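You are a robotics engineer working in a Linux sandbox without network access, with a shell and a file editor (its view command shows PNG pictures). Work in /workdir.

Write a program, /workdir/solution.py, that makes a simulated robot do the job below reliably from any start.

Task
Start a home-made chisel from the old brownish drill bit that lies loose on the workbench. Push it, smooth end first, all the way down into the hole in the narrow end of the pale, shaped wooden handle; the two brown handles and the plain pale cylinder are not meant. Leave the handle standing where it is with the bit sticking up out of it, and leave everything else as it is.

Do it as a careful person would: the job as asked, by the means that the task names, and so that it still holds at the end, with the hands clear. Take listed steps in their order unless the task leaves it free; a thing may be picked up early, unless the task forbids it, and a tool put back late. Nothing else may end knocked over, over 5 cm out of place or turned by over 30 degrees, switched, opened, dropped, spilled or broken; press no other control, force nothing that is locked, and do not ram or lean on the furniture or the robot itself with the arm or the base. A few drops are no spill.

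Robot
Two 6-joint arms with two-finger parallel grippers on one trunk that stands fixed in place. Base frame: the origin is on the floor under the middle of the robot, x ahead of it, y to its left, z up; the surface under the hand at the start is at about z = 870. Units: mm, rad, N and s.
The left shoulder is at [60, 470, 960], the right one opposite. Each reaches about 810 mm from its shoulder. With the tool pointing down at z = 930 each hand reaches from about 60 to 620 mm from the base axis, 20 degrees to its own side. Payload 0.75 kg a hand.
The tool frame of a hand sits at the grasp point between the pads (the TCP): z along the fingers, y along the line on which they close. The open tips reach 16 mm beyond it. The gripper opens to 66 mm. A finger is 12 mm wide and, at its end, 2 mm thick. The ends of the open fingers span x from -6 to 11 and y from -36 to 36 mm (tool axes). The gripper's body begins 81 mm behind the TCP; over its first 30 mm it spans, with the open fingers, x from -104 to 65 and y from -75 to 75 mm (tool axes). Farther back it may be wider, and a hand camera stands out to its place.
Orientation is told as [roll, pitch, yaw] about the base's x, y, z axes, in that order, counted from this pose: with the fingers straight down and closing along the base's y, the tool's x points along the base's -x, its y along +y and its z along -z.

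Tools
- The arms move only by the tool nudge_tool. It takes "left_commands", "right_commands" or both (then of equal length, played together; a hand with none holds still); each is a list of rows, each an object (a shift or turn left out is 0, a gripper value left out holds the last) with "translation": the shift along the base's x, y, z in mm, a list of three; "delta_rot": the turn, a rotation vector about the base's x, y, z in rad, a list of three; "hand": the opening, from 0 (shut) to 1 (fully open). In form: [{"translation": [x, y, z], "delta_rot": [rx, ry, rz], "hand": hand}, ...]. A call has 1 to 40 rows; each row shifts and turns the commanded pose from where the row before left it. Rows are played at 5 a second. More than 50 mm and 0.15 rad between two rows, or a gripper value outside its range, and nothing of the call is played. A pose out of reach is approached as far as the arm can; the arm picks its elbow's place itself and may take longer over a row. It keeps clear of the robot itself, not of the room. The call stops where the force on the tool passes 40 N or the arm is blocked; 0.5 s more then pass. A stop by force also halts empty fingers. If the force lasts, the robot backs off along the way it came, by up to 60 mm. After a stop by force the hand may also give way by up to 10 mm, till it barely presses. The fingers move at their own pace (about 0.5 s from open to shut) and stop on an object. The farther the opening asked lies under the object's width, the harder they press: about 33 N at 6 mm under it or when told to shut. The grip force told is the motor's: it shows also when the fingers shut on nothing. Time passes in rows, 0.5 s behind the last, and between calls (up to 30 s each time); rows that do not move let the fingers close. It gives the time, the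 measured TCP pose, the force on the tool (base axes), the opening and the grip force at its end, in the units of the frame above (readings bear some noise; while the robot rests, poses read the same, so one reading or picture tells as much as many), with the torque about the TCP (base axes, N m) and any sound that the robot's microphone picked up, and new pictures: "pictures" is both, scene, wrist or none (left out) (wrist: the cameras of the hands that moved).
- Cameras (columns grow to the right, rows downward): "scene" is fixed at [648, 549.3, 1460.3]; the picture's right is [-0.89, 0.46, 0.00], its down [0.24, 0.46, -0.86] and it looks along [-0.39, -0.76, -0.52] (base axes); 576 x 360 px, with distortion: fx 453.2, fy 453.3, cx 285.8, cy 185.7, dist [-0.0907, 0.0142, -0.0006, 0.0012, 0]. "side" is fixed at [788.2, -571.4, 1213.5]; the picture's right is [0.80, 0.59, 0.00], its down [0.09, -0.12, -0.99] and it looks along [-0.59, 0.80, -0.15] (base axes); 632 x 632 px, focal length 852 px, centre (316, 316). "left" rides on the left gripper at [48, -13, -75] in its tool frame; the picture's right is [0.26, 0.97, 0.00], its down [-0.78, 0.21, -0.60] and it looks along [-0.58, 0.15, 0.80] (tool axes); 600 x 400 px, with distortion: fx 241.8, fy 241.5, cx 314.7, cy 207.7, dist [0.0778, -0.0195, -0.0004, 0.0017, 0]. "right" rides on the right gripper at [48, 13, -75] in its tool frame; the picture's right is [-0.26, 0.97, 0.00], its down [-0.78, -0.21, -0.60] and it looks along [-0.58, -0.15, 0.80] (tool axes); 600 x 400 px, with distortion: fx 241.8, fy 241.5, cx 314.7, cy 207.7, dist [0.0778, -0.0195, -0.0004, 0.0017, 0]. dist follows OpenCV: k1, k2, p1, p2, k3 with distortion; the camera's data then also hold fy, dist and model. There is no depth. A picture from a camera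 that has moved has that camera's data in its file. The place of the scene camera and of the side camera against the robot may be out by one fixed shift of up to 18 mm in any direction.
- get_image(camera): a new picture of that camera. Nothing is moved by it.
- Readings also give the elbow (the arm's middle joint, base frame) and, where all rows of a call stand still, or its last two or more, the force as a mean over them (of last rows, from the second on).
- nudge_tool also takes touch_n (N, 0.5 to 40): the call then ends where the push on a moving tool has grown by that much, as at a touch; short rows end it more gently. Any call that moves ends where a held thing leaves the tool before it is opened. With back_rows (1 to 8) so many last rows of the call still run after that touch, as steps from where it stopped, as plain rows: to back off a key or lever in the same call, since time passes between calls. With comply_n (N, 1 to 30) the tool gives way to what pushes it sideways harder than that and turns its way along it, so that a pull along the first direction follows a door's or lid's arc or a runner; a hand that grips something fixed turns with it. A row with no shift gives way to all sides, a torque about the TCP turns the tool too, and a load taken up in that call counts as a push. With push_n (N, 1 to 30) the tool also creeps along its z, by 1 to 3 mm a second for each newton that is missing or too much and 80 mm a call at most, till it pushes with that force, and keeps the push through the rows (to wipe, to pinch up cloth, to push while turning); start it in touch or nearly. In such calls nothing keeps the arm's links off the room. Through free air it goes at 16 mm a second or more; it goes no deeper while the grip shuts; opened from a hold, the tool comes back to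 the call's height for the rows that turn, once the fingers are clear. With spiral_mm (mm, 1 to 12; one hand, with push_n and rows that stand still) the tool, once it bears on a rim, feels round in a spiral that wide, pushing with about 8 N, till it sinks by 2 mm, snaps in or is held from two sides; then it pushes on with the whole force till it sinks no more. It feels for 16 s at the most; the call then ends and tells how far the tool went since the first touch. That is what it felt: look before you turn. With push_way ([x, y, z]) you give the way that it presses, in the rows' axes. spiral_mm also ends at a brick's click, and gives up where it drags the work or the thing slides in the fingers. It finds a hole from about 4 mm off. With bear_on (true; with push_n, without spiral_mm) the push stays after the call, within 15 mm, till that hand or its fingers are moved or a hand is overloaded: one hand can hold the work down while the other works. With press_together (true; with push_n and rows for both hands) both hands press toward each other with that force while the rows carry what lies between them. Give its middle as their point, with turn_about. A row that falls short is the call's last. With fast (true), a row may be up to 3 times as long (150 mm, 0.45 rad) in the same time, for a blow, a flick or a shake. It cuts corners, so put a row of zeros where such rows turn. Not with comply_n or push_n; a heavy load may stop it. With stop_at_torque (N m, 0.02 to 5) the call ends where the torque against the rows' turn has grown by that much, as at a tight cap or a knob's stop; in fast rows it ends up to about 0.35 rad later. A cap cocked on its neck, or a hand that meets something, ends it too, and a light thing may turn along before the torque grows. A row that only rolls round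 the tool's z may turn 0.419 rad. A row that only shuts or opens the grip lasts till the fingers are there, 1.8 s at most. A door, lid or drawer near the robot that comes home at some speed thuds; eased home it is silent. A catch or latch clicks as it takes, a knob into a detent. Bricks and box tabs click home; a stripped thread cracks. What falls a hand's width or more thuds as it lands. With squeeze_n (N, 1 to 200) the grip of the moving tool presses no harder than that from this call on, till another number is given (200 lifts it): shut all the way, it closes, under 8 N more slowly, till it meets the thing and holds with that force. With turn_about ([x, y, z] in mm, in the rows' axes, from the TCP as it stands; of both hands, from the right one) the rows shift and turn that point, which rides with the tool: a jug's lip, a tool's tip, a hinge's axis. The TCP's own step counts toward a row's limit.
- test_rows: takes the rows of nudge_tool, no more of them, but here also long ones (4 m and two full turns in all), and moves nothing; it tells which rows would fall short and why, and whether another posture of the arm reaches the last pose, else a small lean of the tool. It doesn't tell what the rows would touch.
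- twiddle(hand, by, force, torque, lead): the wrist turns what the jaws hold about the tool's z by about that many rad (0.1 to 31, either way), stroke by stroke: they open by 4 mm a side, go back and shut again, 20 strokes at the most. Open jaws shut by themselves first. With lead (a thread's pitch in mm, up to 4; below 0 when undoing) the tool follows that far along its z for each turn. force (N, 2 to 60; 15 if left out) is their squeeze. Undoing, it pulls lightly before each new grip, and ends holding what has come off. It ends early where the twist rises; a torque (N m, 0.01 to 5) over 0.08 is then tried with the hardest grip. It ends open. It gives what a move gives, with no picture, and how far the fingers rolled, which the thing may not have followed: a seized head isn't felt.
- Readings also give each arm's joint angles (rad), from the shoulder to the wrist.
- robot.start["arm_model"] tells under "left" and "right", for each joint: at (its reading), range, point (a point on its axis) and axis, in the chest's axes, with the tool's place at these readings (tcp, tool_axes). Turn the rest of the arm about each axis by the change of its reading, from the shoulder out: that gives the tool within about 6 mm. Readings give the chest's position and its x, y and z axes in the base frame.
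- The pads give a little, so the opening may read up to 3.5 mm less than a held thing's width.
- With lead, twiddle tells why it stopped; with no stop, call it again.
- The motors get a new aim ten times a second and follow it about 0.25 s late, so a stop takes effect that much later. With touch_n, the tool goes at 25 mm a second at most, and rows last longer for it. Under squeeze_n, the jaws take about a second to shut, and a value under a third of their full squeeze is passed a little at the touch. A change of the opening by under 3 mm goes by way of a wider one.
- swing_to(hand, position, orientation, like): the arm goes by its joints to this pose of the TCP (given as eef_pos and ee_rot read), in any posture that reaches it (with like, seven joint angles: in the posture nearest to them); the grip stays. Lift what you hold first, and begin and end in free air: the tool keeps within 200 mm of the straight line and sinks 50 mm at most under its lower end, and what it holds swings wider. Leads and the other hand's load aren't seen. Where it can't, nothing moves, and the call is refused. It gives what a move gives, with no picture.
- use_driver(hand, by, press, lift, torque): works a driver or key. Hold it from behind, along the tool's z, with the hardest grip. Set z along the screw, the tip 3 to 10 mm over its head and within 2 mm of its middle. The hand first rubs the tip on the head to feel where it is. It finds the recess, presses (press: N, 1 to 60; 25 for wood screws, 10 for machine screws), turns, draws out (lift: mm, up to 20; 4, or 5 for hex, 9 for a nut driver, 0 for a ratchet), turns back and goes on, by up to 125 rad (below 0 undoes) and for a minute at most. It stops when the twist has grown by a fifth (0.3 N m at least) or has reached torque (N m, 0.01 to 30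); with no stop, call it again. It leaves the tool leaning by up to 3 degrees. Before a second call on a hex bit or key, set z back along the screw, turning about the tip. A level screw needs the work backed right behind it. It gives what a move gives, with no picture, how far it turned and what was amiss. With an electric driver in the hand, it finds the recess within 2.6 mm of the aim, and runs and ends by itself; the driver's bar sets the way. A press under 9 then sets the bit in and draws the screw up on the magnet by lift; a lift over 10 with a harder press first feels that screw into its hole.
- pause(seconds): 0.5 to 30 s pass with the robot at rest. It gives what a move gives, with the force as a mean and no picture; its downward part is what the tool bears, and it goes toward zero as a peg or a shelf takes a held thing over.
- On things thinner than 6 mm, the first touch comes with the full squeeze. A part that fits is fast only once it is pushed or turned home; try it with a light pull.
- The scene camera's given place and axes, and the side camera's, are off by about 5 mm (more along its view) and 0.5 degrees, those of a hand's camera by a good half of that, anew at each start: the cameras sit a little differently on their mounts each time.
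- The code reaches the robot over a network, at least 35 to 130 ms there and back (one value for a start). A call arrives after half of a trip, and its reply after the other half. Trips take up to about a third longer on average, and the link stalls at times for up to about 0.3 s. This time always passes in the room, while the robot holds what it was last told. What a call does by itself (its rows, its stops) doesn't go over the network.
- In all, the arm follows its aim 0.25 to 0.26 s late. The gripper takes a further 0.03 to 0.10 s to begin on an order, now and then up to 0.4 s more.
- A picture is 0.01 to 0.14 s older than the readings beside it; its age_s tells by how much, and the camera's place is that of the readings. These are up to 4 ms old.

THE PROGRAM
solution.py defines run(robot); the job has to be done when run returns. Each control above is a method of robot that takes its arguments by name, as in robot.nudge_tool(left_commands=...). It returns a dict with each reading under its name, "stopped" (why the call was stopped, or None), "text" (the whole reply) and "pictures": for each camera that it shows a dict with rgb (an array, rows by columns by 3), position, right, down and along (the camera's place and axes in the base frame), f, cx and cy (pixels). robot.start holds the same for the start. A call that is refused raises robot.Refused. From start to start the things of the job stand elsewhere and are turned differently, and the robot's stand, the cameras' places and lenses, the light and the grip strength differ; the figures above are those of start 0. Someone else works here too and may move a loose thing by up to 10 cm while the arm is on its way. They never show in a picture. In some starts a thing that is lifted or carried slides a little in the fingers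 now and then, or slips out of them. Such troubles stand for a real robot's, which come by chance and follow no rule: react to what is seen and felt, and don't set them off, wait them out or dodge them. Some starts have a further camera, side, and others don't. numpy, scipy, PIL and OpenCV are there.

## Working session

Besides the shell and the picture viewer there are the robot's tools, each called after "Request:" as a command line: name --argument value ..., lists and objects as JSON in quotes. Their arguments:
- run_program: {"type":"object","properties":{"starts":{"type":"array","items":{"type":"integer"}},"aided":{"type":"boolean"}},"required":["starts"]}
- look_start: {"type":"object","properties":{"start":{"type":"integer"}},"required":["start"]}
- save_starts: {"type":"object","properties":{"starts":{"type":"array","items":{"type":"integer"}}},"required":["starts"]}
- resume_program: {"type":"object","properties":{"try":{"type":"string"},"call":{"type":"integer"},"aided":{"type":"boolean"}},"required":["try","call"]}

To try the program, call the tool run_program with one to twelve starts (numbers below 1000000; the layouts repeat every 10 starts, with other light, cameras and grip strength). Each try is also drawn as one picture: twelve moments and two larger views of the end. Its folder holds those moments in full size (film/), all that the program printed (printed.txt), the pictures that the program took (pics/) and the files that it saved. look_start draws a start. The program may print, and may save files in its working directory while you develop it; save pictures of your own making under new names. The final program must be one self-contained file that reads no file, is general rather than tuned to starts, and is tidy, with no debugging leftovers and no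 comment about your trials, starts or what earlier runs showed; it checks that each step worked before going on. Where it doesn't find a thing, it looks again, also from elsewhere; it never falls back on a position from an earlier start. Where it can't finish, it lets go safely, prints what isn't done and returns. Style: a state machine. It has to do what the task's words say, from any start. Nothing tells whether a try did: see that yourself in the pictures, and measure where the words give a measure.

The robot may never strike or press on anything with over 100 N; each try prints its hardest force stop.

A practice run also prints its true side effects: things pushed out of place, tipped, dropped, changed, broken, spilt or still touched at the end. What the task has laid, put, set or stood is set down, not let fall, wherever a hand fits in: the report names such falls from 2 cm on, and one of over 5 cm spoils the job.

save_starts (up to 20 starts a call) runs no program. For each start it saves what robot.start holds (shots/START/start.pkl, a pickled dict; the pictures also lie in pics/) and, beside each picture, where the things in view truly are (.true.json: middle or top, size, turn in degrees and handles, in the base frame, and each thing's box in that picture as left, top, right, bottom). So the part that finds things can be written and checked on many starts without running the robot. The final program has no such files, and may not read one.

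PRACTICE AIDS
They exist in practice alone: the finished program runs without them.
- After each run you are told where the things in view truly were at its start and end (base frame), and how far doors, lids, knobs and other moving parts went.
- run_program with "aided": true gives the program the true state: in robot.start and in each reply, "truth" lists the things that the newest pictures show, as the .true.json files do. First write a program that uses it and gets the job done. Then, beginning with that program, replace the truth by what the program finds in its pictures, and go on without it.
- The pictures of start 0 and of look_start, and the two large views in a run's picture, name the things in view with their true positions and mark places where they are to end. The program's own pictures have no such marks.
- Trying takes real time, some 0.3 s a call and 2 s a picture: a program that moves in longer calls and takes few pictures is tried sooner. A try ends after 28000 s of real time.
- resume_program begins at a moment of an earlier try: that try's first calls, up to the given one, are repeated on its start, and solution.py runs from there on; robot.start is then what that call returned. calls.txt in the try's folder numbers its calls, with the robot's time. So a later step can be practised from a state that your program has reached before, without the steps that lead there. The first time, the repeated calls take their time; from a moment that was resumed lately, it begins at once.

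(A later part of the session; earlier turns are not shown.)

```bash
cd /workdir; ls; wc -l src/*; cat src/a_head.py src/b_arm.py
```

```text
dev
pics
runs
shots
solution.py
src
start0
summ.py
view
   98 src/a_head.py
  339 src/b_arm.py
    8 src/build.py
  453 src/c_vision.py
  333 src/d_job.py
   17 src/e_dev.py
   10 src/t_meas.py
   33 src/t_plan.py
   11 src/t_survey.py
   29 src/tools.py
 1331 total
"""Seat the loose drill bit, smooth end first, in the hole of the pale handle.

One hand picks the bit off the bench and holds it upright over the handle. The
other hand's camera looks at bit and handle from two sides, which tells how far
the bit is off the hole however wrong the arms' readings are. The handle stands
free and tips easily, so it is only ever pressed from above.

Units are mm, rad and N, in the base frame unless said otherwise.
"""
import copy
import itertools
import math
import warnings
from collections import Counter
from dataclasses import dataclass
import pickle, time  #DEV

import cv2
import numpy as np
from scipy import ndimage
from scipy.interpolate import PchipInterpolator
from scipy.spatial.distance import cdist
from scipy.spatial.transform import Rotation
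DEBUG = True  #DEV
np.set_printoptions(precision=1, suppress=True, linewidth=200)  #DEV

BENCH_Z = 870.0
WORK_CENTRE = np.array([450.0, 20.0])

BIT_LENGTH = 114.0
BIT_RADIUS = 4.0
SHANK_LENGTH = 48.0

HANDLE_HEIGHT = 140.0
HANDLE_TOP = BENCH_Z + HANDLE_HEIGHT
HANDLE_RADIUS = 14.5
NECK_RADIUS = 9.5
HOLE_RADIUS = 5.0
HOLE_DEPTH = 42.0
HANDLE_PROFILE = PchipInterpolator(           # radius by height, foot to shoulder
    [0, 15, 35, 55, 75, 90, 105, 118, 125.5],
    [13.0, 13.9, 14.3, 13.6, 12.0, 11.5, 12.2, 13.1, 13.3])

UP = np.array([0.0, 0.0, 1.0])
TOOL_DOWN = np.diag([-1.0, 1.0, -1.0])


# ------------------------------------------------------------------ geometry

def norm(v):
    return float(np.linalg.norm(v))


def unit(v):
    return np.asarray(v, float) / norm(v)


def rot(vector):
    return cv2.Rodrigues(np.asarray(vector, float))[0]


def rot_y(angle):
    return rot([0, angle, 0])


def rot_z(angle):
    return rot([0, 0, angle])


def rotvec(matrix):
    return Rotation.from_matrix(matrix).as_rotvec()


def heading(angle):
    return np.array([math.cos(angle), math.sin(angle), 0.0])


def angle_between(a, b):
    return math.atan2(norm(np.cross(a, b)), a @ b)


def align(a, b):
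    """The smallest rotation that takes direction a to direction b."""
    axis = np.cross(a, b)
    return rot(axis / (norm(axis) + 1e-12) * angle_between(a, b))


def cross_axes(axis, toward):
    """Two directions square to the axis, the first of them facing `toward`."""
    first = unit(toward - (toward @ axis) * axis)
    return first, np.cross(axis, first)


def level_tool(azimuth, dip=0.0):
    """Tool axes with the fingers pointing level (less dip) and the camera on top."""
    return rot_z(azimuth) @ rot_y(math.pi / 2 + dip) @ rot_z(math.pi)


# ---------------------------------------------------------------------- arms

class Stopped(Exception):
    """A move ended early."""


class Dropped(Exception):
    """The bit has left the fingers."""


class Arm:
    """One arm. Its six angles are waist, shoulder, elbow, roll, bend and twist.

    Each joint is a spring with friction: `aim` is where it is told to be, `q`
    where it reads.
    """

    SAG = np.array([0, 28, 5, 0, 0, 0]) / 1000
    DRAG = np.array([2, 18, 9, 7, 4, 4]) / 1000
    EASY_REACH = 560.0

    def __init__(self, robot, side):
        self.robot, self.side = robot, side
        self.outward = 1 if side == "left" else -1
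        self.holding = False
        self._measure_links(robot.start["arm_model"][side], robot.start["chest position"])
        self.read(robot.start)
        self.eye = self.axes.T @ (robot.start["pictures"][side]["position"] - self.p)
        self.aim = self.q - self.SAG
        self.sinking_lag = None

    def _measure_links(self, model, chest):
        points = np.array(model["point"] + [model["tcp"]], float)
        axes = np.array(model["axis"], float)
        for i, angle in enumerate(model["at"]):
            back = rot(-angle * axes[i])
            points[i + 1:] = (points[i + 1:] - points[i]) @ back.T + points[i]
            axes[i + 1:] = axes[i + 1:] @ back.T
        self.shoulder = points[1] + chest
        self.upper = norm(points[3] - points[1])
        self.crook = angle_between(points[3] - points[1], UP)
        self.fore = norm(points[5] - points[3])
        self.hand = norm(points[7] - points[5])
        self.signs = np.sign(axes.sum(axis=1))

    def pose(self, q):
        turn = rot_z(q[0])
        forearm = turn @ rot_y(q[1] + q[2])
        axes = forearm @ rot_z(q[3]) @ rot_y(q[4]) @ rot_z(q[5])
        elbow = self.shoulder + self.upper * turn @ rot_y(q[1])[:, 2]
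        return elbow + self.fore * forearm[:, 2] + self.hand * axes[:, 2], axes

    def _place_wrist(self, wrist):
        v = wrist - self.shoulder
        a, b = self.upper, self.fore
        elbow = math.acos(np.clip((v @ v - a * a - b * b) / (2 * a * b), -0.9, 0.97))
        shoulder = angle_between(v, UP) - math.atan2(b * math.sin(elbow), a + b * math.cos(elbow))
        return [math.atan2(v[1], v[0]), shoulder, elbow]

    def joints(self, p, axes):
        waist, shoulder, elbow = self._place_wrist(p - self.hand * axes[:, 2])
        m = (rot_z(waist) @ rot_y(shoulder + elbow)).T @ axes
        return np.array([waist, shoulder, elbow, math.atan2(m[1, 2], m[0, 2]),
                         math.acos(np.clip(m[2, 2], -1, 1)), math.atan2(m[2, 1], -m[2, 0])])

    def strain(self, p, axes):
        """How awkward a pose is: 0 if easy, 100 or more if it cannot be held.

        A stretched elbow makes friction read as a large force, and a straight
        wrist spins at the least shift.
        """
        q = self.joints(p, axes)
        room = np.array([q[2] - 0.4, q[4] - 0.28, 2.1 - q[4], 2.95 - abs(q[3]), 2.95 - abs(q[5])])
        lack = np.clip(1 - room / [0.55, 0.25, 0.1, 0.15, 0.15], 0, None)
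        return 4 * lack @ lack + 100 * (room.min() < 0)

    def stand_off(self, p, axes, distance):
        """The pose drawn back along the fingers, leaning as far as reach demands."""
        limit = max(self.EASY_REACH, norm(p - self.hand * axes[:, 2] - self.shoulder))
        inward = unit(np.cross(axes[:, 2], p - self.shoulder))
        for lean in np.arange(0, 0.8, 0.01):
            leaning = rot(lean * inward) @ axes
            if norm(p - (self.hand + distance) * leaning[:, 2] - self.shoulder) <= limit:
                break
        return p - distance * leaning[:, 2], leaning

    def read(self, reply):
        self.p = np.array(reply[self.side + "_eef_pos"], float)
        self.axes = Rotation.from_euler("xyz", reply[self.side + "_ee_rot"]).as_matrix() @ TOOL_DOWN
        self.q = self.joints(self.p, self.axes)
        self.force = np.array(reply[self.side + "_contact_force"], float)
        self.opening = reply[self.side + "_opening"]
        self.t = reply['time']  #DEV

    def sync(self):
        """Makes the commanded pose, which no reading tells, a known one."""
        self.aim = self.q - self.SAG
        p, axes = self.pose(self.aim)
        with warnings.catch_warnings():
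            warnings.simplefilter("ignore")
            angles = Rotation.from_matrix(axes @ TOOL_DOWN).as_euler("xyz")
        readings = np.insert(self.aim + self.crook * np.array([0, -1, 1, 0, 0, 0]), 2, 0) * self.signs
        try:
            self.read(self.robot.swing_to(hand=self.side, position=p.tolist(),
                                          orientation=angles.tolist(), like=readings.tolist()))
        except self.robot.Refused:
            print('   sync refused')  #DEV
            pass

    def _rows(self, aims):
        start, (p, axes) = self.aim, self.pose(self.aim)
        for aim in aims:
            goal, goal_axes = self.pose(aim)
            count = 1 + int(max(norm(goal - p) / 30, norm(rotvec(goal_axes @ axes.T)) / 0.12))
            for i in range(1, count + 1):
                next_p, next_axes = self.pose(start + (aim - start) * i / count)
                yield {"translation": (next_p - p).tolist(),
                       "delta_rot": rotvec(next_axes @ axes.T).tolist()}
                p, axes = next_p, next_axes
            start = aim

    def play(self, aims, hand=None):
        rows = list(self._rows(aims))
        if hand is not None:
            rows[0]["hand"] = hand
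        before, trouble = self.q, None
        for i in range(0, len(rows), 40):
            reply = self.robot.nudge_tool(**{self.side + "_commands": rows[i:i + 40]})
            self.read(reply)
            trouble = reply["stopped"] or next((key for key in reply if "out of reach" in key), None)
            if trouble:
                break
        self.aim = self.q.copy() if trouble else np.array(aims[-1])
        if trouble: print('   STOP', self.side, trouble, self.p, self.force, self.q)  #DEV
        if self.holding and self.opening < 0.3 * 2 * BIT_RADIUS:
            self.holding = False
            raise Dropped()
        if trouble:
            raise Stopped(trouble)
        if self.q[1] - before[1] > 0.006:
            self.sinking_lag = self.q[1] - self.aim[1]

    def travel(self, p, axes, hand=None):
        """Goes along a straight line, while the wrist's joints turn evenly."""
        goal = self.joints(p, axes)
        count = 2 + int(max(norm(p - self.p) / 22, np.abs(goal - self.q).max() / 0.1))
        aims, last = [], self.q
        for share in np.arange(1, count + 1) / count:
            q = self.q + share * (goal - self.q)
            point = self.p + share * (p - self.p)
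            for _ in range(25 if share < 1 else 0):
                wrist = point - self.hand * self.pose(q)[1][:, 2]
                q[:3] += 0.6 * (self._place_wrist(wrist) - q[:3])
                q[2] = max(q[2], min(0.7, self.q[2], goal[2]))
            aims.append(q - self.SAG + self.DRAG * np.clip((q - last) * count / 0.01, -1, 1))
            last = q
        self.play(aims + aims[-1:], hand)
        print(f'   {self.side} t={self.t} travel', p, 'err', self.p - p, 'q', np.degrees(self.q).round(), 'lag', (1000 * (self.q - self.aim)).round(), 'F', self.force)  #DEV

    def correct(self, p, axes, hand=None):
        """Adds to each joint's aim what the joint still lacks to the pose."""
        lack = self.joints(p, axes) - self.q
        if lack[1] > 0.001 and self.sinking_lag is not None:
            lack[1] += max(0.0, self.q[1] - self.aim[1] - self.sinking_lag - 0.004)
        count = 1 + int(norm(p - self.p) / 12)
        self.play([self.aim + lack * i / count for i in range(1, count + 1)], hand)

    def shift(self, by):
        """Shifts the commanded pose, whatever the readings say."""
        p, axes = self.pose(self.aim)
        count = 1 + int(norm(by) / 12)
        self.play([self.joints(p + by * i / count, axes) for i in range(1, count + 1)])

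    def press(self, p, axes, way, reach, step=3.0):
        """Steps along the line through p, at most `reach` past p; True if held up before."""
        gone = [(self.p - p) @ way]
        for _ in range(60):
            if gone[-1] >= reach:
                return False
            self.correct(p + (gone[-1] + step) * way, axes)
            gone.append((self.p - p) @ way)
            print(f'     press {gone[-1]:.1f}', self.p - p - gone[-1] * way, 'F', self.force, 'lag', (1000 * (self.q - self.aim)).round())  #DEV
            if len(gone) > 3 and gone[-1] - gone[-4] < 0.6 * step:
                break
        return True

    def ease(self):
        """Raises the aim till the hand no longer presses down."""
        height = self.p[2]
        for _ in range(8):
            self.shift(4 * UP)
            if self.force[2] < -1.5 or self.p[2] > height + 0.4:
                break

    def grip(self, hand):
        self.play([self.aim] * 4, hand)


# ------------------------------------------------------------------ planning

PAD = np.array([0.0, 0.0, 13.0])             # where the bit's axis crosses the fingers
HOVER = 45.0                                 # height of the bit over the hole until it has been seen


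def block(xs, ys, zs):
    sides = [np.linspace(low, high, 1 + math.ceil((high - low) / 22)) for low, high in (xs, ys, zs)]
    return list(itertools.product(*sides))


def hand_points(opening):
    """Points that fill the hand, in tool axes: body, housing, camera and fingers."""
    points = (block((-40, 40), (-75, 75), (-111, -81)) + block((-110, -40), (-40, 40), (-150, -95))
              + block((40, 65), (-30, 30), (-95, -60)))
    for share in np.linspace(0, 1, 5):
        half, z = opening / 2 + 3 + 27 * share, 16 - 75 * share
        points += block((-6 - 14 * share, 11 + 9 * share), (-half, half), (z, z))
    return np.array(points)


OPEN_HAND, SHUT_HAND = hand_points(66), hand_points(2 * BIT_RADIUS)


def tightness(gap, wanted):
    return (max(0.0, wanted - gap) / 8) ** 2


def crowding(points, posts):
    """How near these points come to the things that stand at `posts`; 0 if well clear."""
    if not len(posts):
        return 0.0
    beside = cdist(points[:, :2], posts).min(axis=1) - HANDLE_RADIUS
    return tightness(np.maximum(beside, points[:, 2] - HANDLE_TOP).min(), 32)


def other_posts(posts, mouth):
    return posts[np.linalg.norm(posts - mouth[:2], axis=1) > 40]


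@dataclass
class Grasp:
    """A way to take the bit; the smooth end always sticks out away from the camera."""
    arm: Arm
    dip: float       # lean of the fingers toward the smooth end
    sway: float      # their lean about the bit
    skew: float      # their turn against the bit
    offset: float    # from the bit's middle toward its fluted end

    def __post_init__(self):
        self.along = np.array([math.cos(self.dip), 0, -math.sin(self.dip)])   # to the fluted end, in tool axes

    def pose(self, bit):
        along = heading(bit.angle)
        axes = rot(self.sway * along) @ rot_z(bit.angle + self.skew) @ rot_y(-self.dip) @ TOOL_DOWN
        return bit.middle - self.offset * along - axes @ PAD, axes

    def cost(self, bit, posts):
        p, axes = self.pose(bit)
        return (self.arm.strain(p, axes) + crowding(p + OPEN_HAND @ axes.T, posts) + (self.dip / 0.35) ** 2
                + (self.sway / 0.16) ** 2 + (self.skew / 0.15) ** 2 + ((self.offset - 20) / 20) ** 2)

    def tip(self):
        """The smooth end, in tool axes."""
        return PAD - (BIT_LENGTH / 2 + self.offset) * self.along

    def hold(self, mouth, azimuth, height):
        """The pose that has the bit upright, its smooth end at this height over the mouth."""
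        level = level_tool(azimuth)
        axes = align(level @ self.along, UP) @ level
        return mouth + height * UP - axes @ self.tip(), axes


def plan_hold(grasp, mouth, posts):
    """The cost and the azimuth of the best way to hold the bit over the hole."""
    options = []
    for slant in np.radians(np.arange(-10, 41, 2.5)):
        azimuth = -grasp.arm.outward * slant
        high, (p, axes) = (grasp.hold(mouth, azimuth, height) for height in (HOVER, -HOLE_DEPTH))
        cost = (max(grasp.arm.strain(*high), grasp.arm.strain(p, axes)) + 2 * (slant - 0.5) ** 2
                + crowding(p + SHUT_HAND @ axes.T, other_posts(posts, mouth)))
        options.append((cost, azimuth))
    return min(options)


def plan_grasp(arms, bit, mouth, posts, former=None):
    """The grasp that keeps best clear of things and lets the same hand reach the hole."""
    options = []
    for arm, dip in itertools.product(arms, np.radians([-15, -7, 0, 8, 16, 24, 32])):
        hold_cost, _ = plan_hold(Grasp(arm, dip, 0, 0, 20), mouth, posts)
        for rest in itertools.product((0, -0.12, 0.12, -0.22, 0.22), (0, -0.15, 0.15), (20, 8, 32)):
            grasp = Grasp(arm, dip, *rest)
            options.append((hold_cost + grasp.cost(bit, posts) - 2 * (grasp == former), grasp))
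    return min(options, key=lambda option: option[0])


@dataclass
class Station:
    """A pose of the watching hand, dipped so that it stays above all that stands about."""
    axes: np.ndarray
    spot: np.ndarray         # where it has the mouth of the hole, in tool axes
    handle: object = None    # the handle as last seen from here

    def pose(self, mouth, back=0.0):
        return mouth - self.axes @ (self.spot + back * np.array([-0.4, 0, 1])), self.axes


def upright_station(azimuth, aside):
    """Shows the handle between the open fingers."""
    return Station(level_tool(azimuth, 0.44), np.array([-35, -aside, 102]))


def sideways_station(azimuth, outward):
    """Shows it beside the fingers; the hand is narrow so, and its camera faces the holder."""
    return Station(level_tool(azimuth, 0.6) @ rot_z(outward * math.pi / 2), np.array([0, -15 * outward, 115]))


def plan_stations(arm, grasp, hold_azimuth, mouth, posts):
    """Two stations that see the handle from far apart; the one next to the holder first."""
    holds = [grasp.hold(mouth, hold_azimuth, height) for height in (HOVER, 0, -HOLE_DEPTH)]
    holder = np.concatenate([p + SHUT_HAND @ axes.T for p, axes in holds])
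    others = other_posts(posts, mouth) - mouth[:2]

    def rate(station):
        p, axes = station.pose(mouth)
        hand = p + OPEN_HAND @ axes.T
        sight = unit((mouth - p - axes @ arm.eye)[:2])
        backdrop = np.any((others @ sight > 0) & (np.abs(others @ [sight[1], -sight[0]]) < 22))
        cost = (0.5 * arm.strain(p, axes) + tightness(cdist(hand, holder).min(), 40) + 0.7 * backdrop
                + tightness(mouth[0] - hand[:, 0].max(), -45))
        return station, cost, sight

    azimuths = hold_azimuth - arm.outward * np.radians(np.arange(50, 125, 2.5))
    nears = [rate(sideways_station(azimuth, arm.outward)) for azimuth in azimuths]
    fars = [rate(upright_station(azimuth, -arm.outward * aside)) for azimuth in azimuths for aside in (0, 22)]
    near, far = min(itertools.product(nears, fars),
                    key=lambda pair: pair[0][1] + pair[1][1] + 2 / (norm(pair[0][2] - pair[1][2]) + 0.1))
    if DEBUG: print('   stations', [f'az {math.degrees(math.atan2(v[0].axes[1, 2], v[0].axes[0, 2])):.0f} {v[0].spot} cost {v[1]:.1f} sight {math.degrees(math.atan2(v[2][1], v[2][0])):.0f}' for v in (near, far)])  #DEV
    return [near[0], far[0]]
```

```bash
cd /workdir; cat src/c_vision.py
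```

```text
# ------------------------------------------------------------------ pictures

def sample(image, pixels):
    """The image at these pixels; 0 outside it."""
    pixels = np.nan_to_num(pixels, nan=-10).astype(np.float32)
    grid = pixels if pixels.ndim == 3 else pixels.reshape(1, -1, 2)
    values = cv2.remap(image, grid[..., 0], grid[..., 1], cv2.INTER_LINEAR)
    return values.reshape(pixels.shape[:-1] + image.shape[2:])


def blur(image, sigma):
    return cv2.GaussianBlur(image, (0, 0), sigma)


def opponent(rgb):
    """Brightness, redness and yellowness."""
    return np.stack([rgb.mean(axis=-1), rgb[..., 0] - rgb[..., 1], rgb[..., 1] - rgb[..., 2]], axis=-1)


class View:
    """A picture and the camera that took it."""

    def __init__(self, picture):
        self.picture = picture  #DEV
        self.eye = np.array(picture["position"], float)
        self.axes = Rotation.from_matrix(
            np.column_stack([picture["right"], picture["down"], picture["along"]])).as_matrix()
        self.lens = np.array([[picture["f"], 0, picture["cx"]],
                              [0, picture.get("fy", picture["f"]), picture["cy"]], [0, 0, 1]])
        self.dist = np.array(picture.get("dist", np.zeros(5)), float)
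        rgb = picture["rgb"].astype(np.float32) + 8
        self.colour = opponent(rgb) * np.float32([1, 1.5, 1.5])
        self.log = opponent(np.log(rgb))
        self.grey = np.ascontiguousarray(self.log[..., 0])
        self.bench = self._bench_colour()
        self._edges = []

    def _bench_colour(self):
        grid = np.arange(-120.0, 121.0, 12.0)
        colours = self.strip(self.log, WORK_CENTRE, 0, grid, 2 * grid).reshape(-1, 3)
        colours = colours[colours[:, 0] > 2.2]
        if len(colours) < 30:
            colours = self.log.reshape(-1, 3)[::37]
        return np.median(colours[colours[:, 0] >= np.percentile(colours[:, 0], 80) - 0.15], axis=0)

    def project(self, points):
        """Pixels of points; NaN for those behind the camera or far to its side."""
        local = (points - self.eye) @ self.axes
        depth = np.where(local[..., 2] > 1, local[..., 2], np.nan)
        x, y = local[..., 0] / depth, local[..., 1] / depth
        r2 = np.where(x * x + y * y < 3, x * x + y * y, np.nan)
        k1, k2, p1, p2, k3 = self.dist
        gain = 1 + r2 * (k1 + r2 * (k2 + r2 * k3))
        bent = np.stack([x * gain + 2 * p1 * x * y + p2 * (r2 + 2 * x * x),
                         y * gain + 2 * p2 * x * y + p1 * (r2 + 2 * y * y)], axis=-1)
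        return bent * np.diag(self.lens)[:2] + self.lens[:2, 2]

    def ray(self, pixel):
        flat = cv2.undistortPoints(np.reshape(pixel, (1, 1, 2)), self.lens, self.dist)
        return self.axes @ unit(np.append(flat, 1))

    def at(self, image, points):
        return sample(image, self.project(points))

    def strip(self, image, middle, angle, along, across):
        """The image laid flat at the height of a lying bit; columns run along `angle`."""
        origin = np.array([middle[0], middle[1], BENCH_Z + BIT_RADIUS])
        return self.at(image, origin + along[None, :, None] * heading(angle)
                       + across[:, None, None] * heading(angle + math.pi / 2))

    def from_handle(self, handle):
        """This view in the handle's frame: origin in the mouth of the hole, z along it."""
        turn = align(handle.axis, UP)
        view = copy.copy(self)
        view.eye, view.axes = turn @ (self.eye - handle.top), turn @ self.axes
        return view

    def edges(self):
        """How much each pixel looks like an edge, for eight directions of its normal."""
        if not self._edges:
            smooth = blur(self.colour, 1.0)
            du, dv = (cv2.Sobel(smooth, cv2.CV_32F, k, 1 - k, scale=1 / 8) for k in (1, 0))
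            for angle in np.arange(8) * math.pi / 8:
                c, s = math.cos(angle), math.sin(angle)
                step = np.linalg.norm(c * du + s * dv, axis=2) - 1.5 * np.linalg.norm(c * dv - s * du, axis=2)
                step = np.clip(step, 0, None) / (smooth[..., 0] + 10)
                self._edges.append(blur(step / (step + 0.03), 1.0))
        return self._edges


# ------------------------------------------------------ the bit on the bench

@dataclass
class Bit:
    middle: np.ndarray
    angle: float         # toward the smooth end
    clarity: float       # how much rougher the fluted half looks than the smooth one
    length: float = 0  #DEV


def dark_bars(view, centre, half, count=6):
    """Middles and angles of the likeliest dark bars of the bit's size."""
    grid = np.arange(-half, half + 1, 2.0)
    pad = int(len(grid) * 0.21)
    plan = np.pad(view.strip(blur(view.grey, 0.6), centre, 0, grid, grid), pad)
    best = np.full((len(grid),) * 2, -1, np.float32)
    angles = np.zeros_like(best)
    for degrees in range(0, 180, 4):
        turn = cv2.getRotationMatrix2D(((len(plan) - 1) / 2,) * 2, degrees, 1)
        core = cv2.blur(cv2.warpAffine(plan, turn, plan.shape), (5, 3))
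        groove = np.minimum(np.roll(core, 5, 0), np.roll(core, -5, 0)) - core
        groove = np.clip(np.where(core > 2.2, groove, 0), 0, 0.35)
        ends = cv2.blur(groove, (11, 1))
        score = cv2.blur(groove, (49, 1)) - 0.3 * (np.roll(ends, 42, 1) + np.roll(ends, -42, 1))
        score = cv2.warpAffine(score, turn, plan.shape, flags=cv2.INTER_LINEAR | cv2.WARP_INVERSE_MAP)
        score = score[pad:-pad, pad:-pad]
        angles[score > best] = math.radians(degrees)
        best = np.maximum(best, score)
    for _ in range(count):
        i, j = np.unravel_index(best.argmax(), best.shape)
        if best[i, j] < 0.15:
            return
        yield np.array([centre[0] + grid[j], centre[1] + grid[i], BENCH_Z + BIT_RADIUS]), float(angles[i, j])
        cv2.circle(best, (int(j), int(i)), 20, -1, -1)


ALONG = np.arange(-100, 100.1, 0.5)
ACROSS = np.arange(-14, 14.1, 0.5)


def trace_bar(view, middle, angle):
    """The middle, angle and length of the dark bar near the given one, or None."""
    for _ in range(3):
        grey = view.strip(view.grey, middle, angle, ALONG, ACROSS)
        beside = np.minimum(grey[:8].mean(axis=0), grey[-8:].mean(axis=0))
        dark = np.clip(beside - grey, 0, 1) * (grey > 2.1)
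        profile = ndimage.uniform_filter1d(dark[np.abs(ACROSS) <= BIT_RADIUS].mean(axis=0), 5)
        profile = ndimage.grey_closing(profile, size=21)
        level = np.median(profile[np.abs(ALONG) < 35])
        if level < 0.12:
            return None
        runs, _ = ndimage.label(profile > 0.4 * level)
        bar = runs == 1 + np.bincount(runs[np.abs(ALONG) < 35])[1:].argmax()
        start, end = ALONG[bar][[0, -1]]
        if end - start < 50:
            return None
        weight = np.clip(dark[:, bar] - 0.3 * level, 1e-6, 0.5 * level)
        slope, offset = np.polyfit(ALONG[bar], ACROSS @ weight / weight.sum(axis=0), 1, w=np.sqrt(weight.sum(axis=0)))
        slide = (start + end) / 2
        middle = middle + slide * heading(angle) + (offset + slope * slide) * heading(angle + math.pi / 2)
        angle += math.atan(slope)
    return middle, angle, end - start


def judge_bar(view, middle, angle, length):
    """The bar as a Bit if it is brown, half fluted and lies in full view on the bench."""
    colours = view.strip(view.log, middle, angle, ALONG, ACROSS)
    grey = colours[..., 0]
    body, core, beside = np.abs(ALONG) < length / 2 - 4, np.abs(ACROSS) <= 2.5, np.abs(ACROSS) >= 10
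    ground = np.median(colours[beside][:, body], axis=(0, 1))
    own = np.median(colours[core][:, body], axis=(0, 1)) - ground
    section = ground[0] - np.median(grey[:, body], axis=1)
    width = 0.5 * np.count_nonzero(section > 0.5 * section[core].mean())
    ripple = np.abs(ndimage.gaussian_filter1d(grey[core], 2) - ndimage.gaussian_filter1d(grey[core], 12))
    rough = [ripple[:, np.abs(side * ALONG / length - 0.27) < 0.13].mean() for side in (-1, 1)]
    beyond = [grey[core][:, np.abs(side * ALONG - length / 2 - 8) < 3] for side in (-1, 1)]
    clarity = max(rough) / (min(rough) + 1e-6)
    if DEBUG: print('    bar', middle, f'{math.degrees(angle):.0f} len {length} w {width} own {own[0]:.2f} {own[1] + own[2]:.2f} rough {rough[0]:.3f} {rough[1]:.3f} ground {ground[0] - view.bench[0]:.2f} around {np.percentile(np.abs(grey[beside][:, body] - ground[0]), 80):.2f}', [round(float((patch.mean() - ground[0]) / own[0]), 2) for patch in beyond if patch.size])  #DEV
    if (0.85 < length / BIT_LENGTH < 1.2 and 6 <= width <= 18 and own[1] + own[2] > 0.04
            and max(rough) > 0.06 and clarity > 2.5 and ground[0] > view.bench[0] - 0.6
            and np.percentile(np.abs(grey[beside][:, body] - ground[0]), 70) < 0.25
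            and all(patch.mean() - ground[0] > 0.45 * own[0] for patch in beyond)):
        return Bit(middle, angle + math.pi * (rough[1] > rough[0]), clarity, length)
    return None


def find_bit(view, centre, half):
    bars = (trace_bar(view, *bar) for bar in dark_bars(view, centre, half))
    bits = [judge_bar(view, *bar) for bar in bars if bar]
    return max(filter(None, bits), key=lambda bit: bit.clarity, default=None)


# -------------------------------------------------- outlines of turned shapes
# An outline is an array of rows (point, tangent, outward direction).

def limbs(base, axis, eye, heights, radii, slopes=0.0):
    """Both sides of a turned shape, as seen from the eye."""
    radii, slopes = radii + 0 * heights, slopes + 0 * heights
    sight = eye - base
    front, side = cross_axes(axis, sight)
    cosine = np.clip((radii + slopes * (sight @ axis - heights)) / (sight @ front), -0.99, 0.99)[:, None]
    rows = []
    for sign in (-1, 1):
        out = cosine * front + sign * np.sqrt(1 - cosine ** 2) * side
        rows.append(np.stack([base + heights[:, None] * axis + radii[:, None] * out,
                              axis + slopes[:, None] * out, out], axis=1))
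    return np.concatenate(rows)


def arc(centre, axis, eye, radius, degrees):
    """Part of a circle round the axis; 0 degrees faces the eye."""
    front, side = cross_axes(axis, eye - centre)
    angles = np.radians(degrees)[:, None]
    out = np.cos(angles) * front + np.sin(angles) * side
    return np.stack([centre + radius * out, np.cross(axis, out), out], axis=1)


def in_picture(view, outline):
    """Pixels and outward normals of an outline."""
    points, tangents, outs = outline.transpose(1, 0, 2)
    pixels = view.project(points)
    normals = (view.project(points + 0.1 * tangents) - pixels)[:, ::-1] * [1, -1]
    side = np.sum(normals * (view.project(points + 0.1 * outs) - pixels), axis=1, keepdims=True)
    return pixels, normals * np.sign(side) / np.linalg.norm(normals, axis=1, keepdims=True)


def shifted_mean(images, pixels, span):
    """The mean of each image at its pixel, for all shifts of the pixels up to `span`."""
    total = np.zeros((2 * span + 1, 2 * span + 1), np.float32)
    for image, (u, v) in zip(images, np.round(np.nan_to_num(pixels, nan=-999)).astype(int)):
        left, right = max(u - span, 0), min(u + span + 1, image.shape[1])
        top, bottom = max(v - span, 0), min(v + span + 1, image.shape[0])
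        if left < right and top < bottom:
            total[top - v + span:bottom - v + span, left - u + span:right - u + span] += image[top:bottom, left:right]
    return total / len(pixels)


def outline_match(view, outline, span):
    """How well the outline lies on edges, for all its shifts up to `span` pixels."""
    pixels, normals = in_picture(view, outline)
    directions = np.round(np.nan_to_num(np.arctan2(normals[:, 1], normals[:, 0])) * 8 / math.pi)
    return shifted_mean([view.edges()[int(k) % 8] for k in directions], pixels, span)


def nearest_edges(view, pixels, normals, reach):
    """Along each normal the likeliest edge: its offset, its weight and the colour inside it."""
    steps = np.arange(-reach - 3, reach + 3.1, 0.5)
    lines = pixels[:, None] + steps[None, :, None] * normals[:, None]
    tangents = normals[:, None, ::-1] * [1, -1]
    colours = np.mean([sample(view.colour, lines + k * tangents) for k in (-0.8, 0, 0.8)], axis=0)
    slope = 2 * np.linalg.norm(ndimage.gaussian_filter1d(colours, 1.5, axis=1, order=1, mode="nearest"), axis=2)
    contrast = slope / (ndimage.uniform_filter1d(colours[..., 0], 7, axis=1) + 10)
    peaks = (slope >= np.roll(slope, 1, 1)) & (slope > np.roll(slope, -1, 1)) & (np.abs(steps) <= reach)
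    merit = peaks * contrast / (contrast + 0.06) * np.exp(-0.5 * (steps / (0.6 * reach)) ** 2)
    i, k = np.arange(len(pixels)), np.clip(merit.argmax(axis=1), 5, len(steps) - 6)
    before, peak, after = slope[i, k - 1], slope[i, k], slope[i, k + 1]
    offsets = steps[k] + 0.25 * (before - after) / np.minimum(before - 2 * peak + after, -1e-6)
    found = (merit.max(axis=1) > 0) & (colours[..., 0].min(axis=1) > 7)
    return np.where(found, offsets, 0), found * contrast[i, k] ** 2 / (contrast[i, k] ** 2 + 0.04 ** 2), colours[i, k - 5]


def fit_outline(views, outline, own_colour, point, axis, slack, reaches):
    """Moves a turned shape till its outline lies on the edges in all views.

    Gives its point, its axis and, view by view, which outline points have an edge.
    """
    leans = np.array(cross_axes(axis, np.array([1.0, 0.0, 0.0])))
    stiffness = np.diag(np.array([1, 1, 1, 200, 200]) / slack) ** 2
    nudges = np.diag([0.05, 0.05, 0.05, 5e-4, 5e-4])

    def shape(change, view):
        return outline(point + change[:3], unit(axis + change[3:] @ leans), view.eye)

    change = np.zeros(5)
    for reach in reaches:
        terms = []
        for view in views:
            pixels, normals = in_picture(view, shape(change, view))
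            offsets, weights, inside = nearest_edges(view, pixels, normals, reach)
            slopes = [np.sum((view.project(shape(change + nudge, view)[:, 0]) - pixels) * normals, axis=1) / nudge.sum()
                      for nudge in nudges]
            terms.append((np.nan_to_num(np.transpose(slopes)), offsets, weights * own_colour(inside)))
            view.fit = (pixels, normals, offsets, terms[-1][2])  #DEV
        slopes, offsets, weights = map(np.concatenate, zip(*terms))
        step = np.zeros(5)
        for scale in reach * np.array([0.6, 0.3, 0.2, 0.2]):
            trust = weights / (1 + ((offsets - slopes @ step) / scale) ** 2) ** 2
            step = np.linalg.solve(slopes.T * trust @ slopes + stiffness, slopes.T @ (trust * offsets) - stiffness @ change)
        change += step
    hits = [(weights > 0.4) & (np.abs(offsets) < 1.0) for _, offsets, weights in terms]
    return point + change[:3], unit(axis + change[3:] @ leans), hits


# ------------------------------------------------------------------- handles

@dataclass
class Handle:
    top: np.ndarray
    axis: np.ndarray
    shaped: bool         # has the outline of a turned handle
    pale: bool
    bored: bool          # shows a hole of the bit's size
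    wood: np.ndarray     # its colour
    info: str = ''  #DEV


def standing_things(view, centre, half, count=8):
    """Foot, score and colour of whatever looks like a handle-high piece of wood."""
    colour = blur(view.log, 0.8) - view.bench
    warmth = colour[..., 2] + 0.5 * np.clip(colour[..., 1], 0, 0.2)
    wood = np.clip((warmth - 0.08) / 0.1, 0, 1) * np.clip((colour[..., 1] + 0.06) / 0.04, 0, 1)
    image = np.dstack([colour * [1, 5, 5], wood]).astype(np.float32)
    grid = np.arange(-half, half + 1, 3.0)
    feet = np.stack(np.broadcast_arrays(centre[0] + grid[None, :], centre[1] + grid[:, None], BENCH_Z), axis=-1)
    away = (feet - view.eye) * [1, 1, 0]
    away /= np.linalg.norm(away, axis=-1, keepdims=True) + 1e-6
    aside = np.cross(away, UP)

    def at(height, side=0, behind=0):
        return view.at(image, feet + height * UP + side * aside + behind * away)

    def differs(other, weights=(1, 1, 1)):
        return np.clip(np.linalg.norm((own - other)[..., :3] * weights, axis=-1), 0, 0.7)

    heights = np.arange(8, 125, 14)
    inside = np.array([(at(z, -4) + at(z, 4)) / 2 for z in heights])
    own = np.median(inside, axis=0)
    sides = np.mean([differs(at(z, side)) for z in heights for side in (-22, 22)], axis=0)
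    uneven = np.mean([differs(part, (0.5, 1, 1)) for part in inside], axis=0)
    ends = ((differs(at(0, 0, -23)) + differs(at(HANDLE_HEIGHT + 6, 0, 19))) / 2
            - (differs(at(3, 0, -5)) + differs(at(HANDLE_HEIGHT - 10, 0, -6))) / 4)
    score = blur(((sides - uneven + 0.4 * ends) * inside[..., 3].mean(axis=0)).astype(np.float32), 1.0)
    things = []
    while len(things) < count and score.max() > 0.3:
        spot = np.unravel_index(score.argmax(), score.shape)
        things.append((feet[spot], float(score[spot]), own[spot][:3] / [1, 5, 5]))
        score[np.hypot((feet - feet[spot]) @ away[spot] / 2, (feet - feet[spot]) @ aside[spot]) < 24] = 0
    return things


RIM_POINTS = 24
TOP_POINTS = 43


def handle_outline(top, axis, eye):
    """The rim of the hole, then the neck, the body and the foot."""
    foot, heights = top - HANDLE_HEIGHT * axis, np.arange(5, 124, 3.0)
    return np.concatenate([
        arc(top, axis, eye, HOLE_RADIUS, np.arange(0, 360, 360 / RIM_POINTS)) * [[1], [1], [-1]],
        arc(top, axis, eye, NECK_RADIUS, np.arange(96, 265, 12)),
        limbs(top, axis, eye, np.array([-4, -1.5]), NECK_RADIUS),
        limbs(foot, axis, eye, heights, HANDLE_PROFILE(heights), HANDLE_PROFILE(heights, 1)),
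        arc(foot, axis, eye, HANDLE_PROFILE(0), np.arange(-72, 73, 12))])


def snap_handle(view, top, axis, slack):
    """The pose within about `slack` of the given one whose outline matches best."""
    sight = top - view.eye
    span = int(np.clip(0.6 * slack * view.lens[0, 0] / norm(sight), 3, 16))
    pit = np.clip(blur(view.grey, 4) - blur(view.grey, 1.2), 0, 0.25)
    options = []
    for deeper, tilt in itertools.product(np.linspace(-slack, slack, 5), np.linspace(-slack, slack, 5) / 250):
        point, leaning = top + deeper * unit(sight), rot(tilt * unit(sight)) @ axis
        outline, pixel = handle_outline(point, leaning, view.eye), view.project(point)
        score = (outline_match(view, outline[RIM_POINTS:], span) + 0.4 * outline_match(view, outline[:TOP_POINTS], span)
                 + 0.6 * shifted_mean([pit], pixel[None], span))
        _, best, _, shift = cv2.minMaxLoc(score)
        turn = align(sight, view.ray(pixel + shift - span))
        options.append((best, view.eye + turn @ (point - view.eye), turn @ leaning))
    return max(options, key=lambda option: option[0])[1:]


def fit_handle(view, top, axis, slack):
    """The handle that stands within about `slack` of the given pose."""
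    top, axis, (hits,) = fit_outline([view], handle_outline, lambda inside: inside[:, 2] > 0.12 * inside[:, 0],
                                     *snap_handle(view, top, axis, slack), slack, (3, 3, 2, 2, 2))
    ring = arc(top, axis, view.eye, 1.0, np.arange(0, 360, 30))[:, 2]
    hole, face = (view.at(view.colour, top + radius * ring)[:, 0].mean() for radius in (2.0, 7.3))
    body = np.concatenate([arc(top - depth * axis, axis, view.eye, 12, np.arange(-40, 41, 20))[:, 0]
                           for depth in range(25, 125, 8)])
    wood = np.median(view.at(view.log, body), axis=0)
    _, redness, yellowness = wood - view.bench
    info = f'outline {hits[RIM_POINTS:].mean():.2f} rim {hits[:RIM_POINTS].mean():.2f} hole {hole / max(face, 1):.2f} tint {yellowness - redness:.2f} bright {wood[0] - view.bench[0]:.2f}'  #DEV
    return Handle(top, axis, shaped=hits[RIM_POINTS:].mean() > 0.6, pale=yellowness - redness > 0.05,
                  bored=hits[:RIM_POINTS].mean() > 0.7 and hole < 0.75 * face, wood=wood
                  , info=info  #DEV
                  )


def find_handles(view, centre, half):
    """The pale, bored handle or None, and the places of all standing things."""
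    wanted, posts = None, []
    for foot, score, (_, redness, yellowness) in standing_things(view, centre, half):
        if wanted is None and yellowness - redness > 0.03:
            handle = fit_handle(view, foot + HANDLE_HEIGHT * UP, UP, 25)
            if DEBUG: print('    handle', handle.top, f'{score:.2f}', handle.info)  #DEV
            if handle.shaped and handle.pale and handle.bored:
                wanted, score = handle, 1.0
        if score > 0.55:
            posts.append(foot[:2])
    return wanted, np.reshape(posts, (-1, 2))


# ----------------------------------------------------- the bit over the hole

CAP_POINTS = 9


def shank_outline(tip, axis, eye):
    """The smooth end, then the two sides of the shank."""
    return np.concatenate([arc(tip, axis, eye, BIT_RADIUS, np.linspace(-60, 60, CAP_POINTS)),
                           limbs(tip, axis, eye, np.arange(1.5, SHANK_LENGTH, 1.5), BIT_RADIUS)])


def shank_scores(view, tip, axis, slack):
    """For each shift of the tip's pixel: how well a shank matches there, and at which tilt."""
    sight = tip - view.eye
    span = 3 + int(1.2 * slack * view.lens[0, 0] / norm(sight))
    brightness, redness, yellowness = np.moveaxis(blur(view.log, 0.8) - view.bench, -1, 0)
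    brown = np.clip((redness + yellowness) / 0.08, 0, 1) * np.clip((brightness + 2.4) / 0.4, 0, 1)
    tilts = np.arange(-0.008 * slack, 0.008 * slack + 0.01, 0.025)
    scores = []
    for tilt in tilts:
        leaning = rot(tilt * unit(sight)) @ axis
        outline = shank_outline(tip, leaning, view.eye)
        past = limbs(tip, leaning, view.eye, -np.arange(5.0, 11.0), BIT_RADIUS)
        core = view.project(tip + np.arange(2, SHANK_LENGTH, 3)[:, None] * leaning)
        scores.append((outline_match(view, outline[CAP_POINTS:], span) + 0.3 * outline_match(view, outline[:CAP_POINTS], span)
                       - 0.3 * outline_match(view, past, span)) * shifted_mean([brown] * len(core), core, span))
    return np.max(scores, axis=0), tilts[np.argmax(scores, axis=0)].astype(np.float32), view.project(tip) - span


def find_shank(views, tip, axis, slack):
    """The smooth end and the bit's direction, from two views in the handle's frame, or None."""
    maps = [shank_scores(view, tip, axis, slack) for view in views]
    steps = np.linspace(-slack, slack, 2 * min(int(2 * slack), 35) + 1)
    places = tip + np.stack(np.meshgrid(steps, steps, steps), axis=-1).reshape(len(steps), -1, 3)
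    total = sum(sample(score, view.project(places) - corner) for view, (score, _, corner) in zip(views, maps))
    found = places[np.unravel_index(total.argmax(), total.shape)]
    planes = []
    for view, (_, tilts, corner) in zip(views, maps):
        sight, ray = unit(tip - view.eye), unit(found - view.eye)
        tilt = sample(tilts, view.project(found[None]) - corner)[0]
        planes.append(np.cross(ray, align(sight, ray) @ rot(tilt * sight) @ axis))
    along = unit(np.cross(*planes))
    rough = found  #DEV
    found, along, hits = fit_outline(views, shank_outline, lambda inside: inside[:, 1] > 0.06 * inside[:, 0],
                                     found, along * np.sign(along @ axis), 10.0, (4, 3, 2, 2, 2))
    if DEBUG: print(f'    shank {total.max():.2f} prior', tip, 'rough', rough, 'fit', np.round(found, 2).tolist(), 'tilt', np.degrees(along[:2]), [f'{hit[:CAP_POINTS].mean():.2f}/{hit[CAP_POINTS:].mean():.2f}' for hit in hits])  #DEV
    if min(hit[CAP_POINTS:].mean() for hit in hits) < 0.5:
        return None
    return found, along


def bit_stands_in(view):
    """Whether a view in the handle's frame shows the bit rising out of the hole."""
    heights = np.arange(6, BIT_LENGTH - HOLE_DEPTH - 6, 1.5)
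    match = max(outline_match(view, limbs(np.zeros(3), rot(tilt * unit(view.eye)) @ UP, view.eye, heights, BIT_RADIUS), 1).max()
                for tilt in np.linspace(-0.06, 0.06, 7))
    if DEBUG: print(f'    stands {match:.2f}')  #DEV
    return match > 0.3
```

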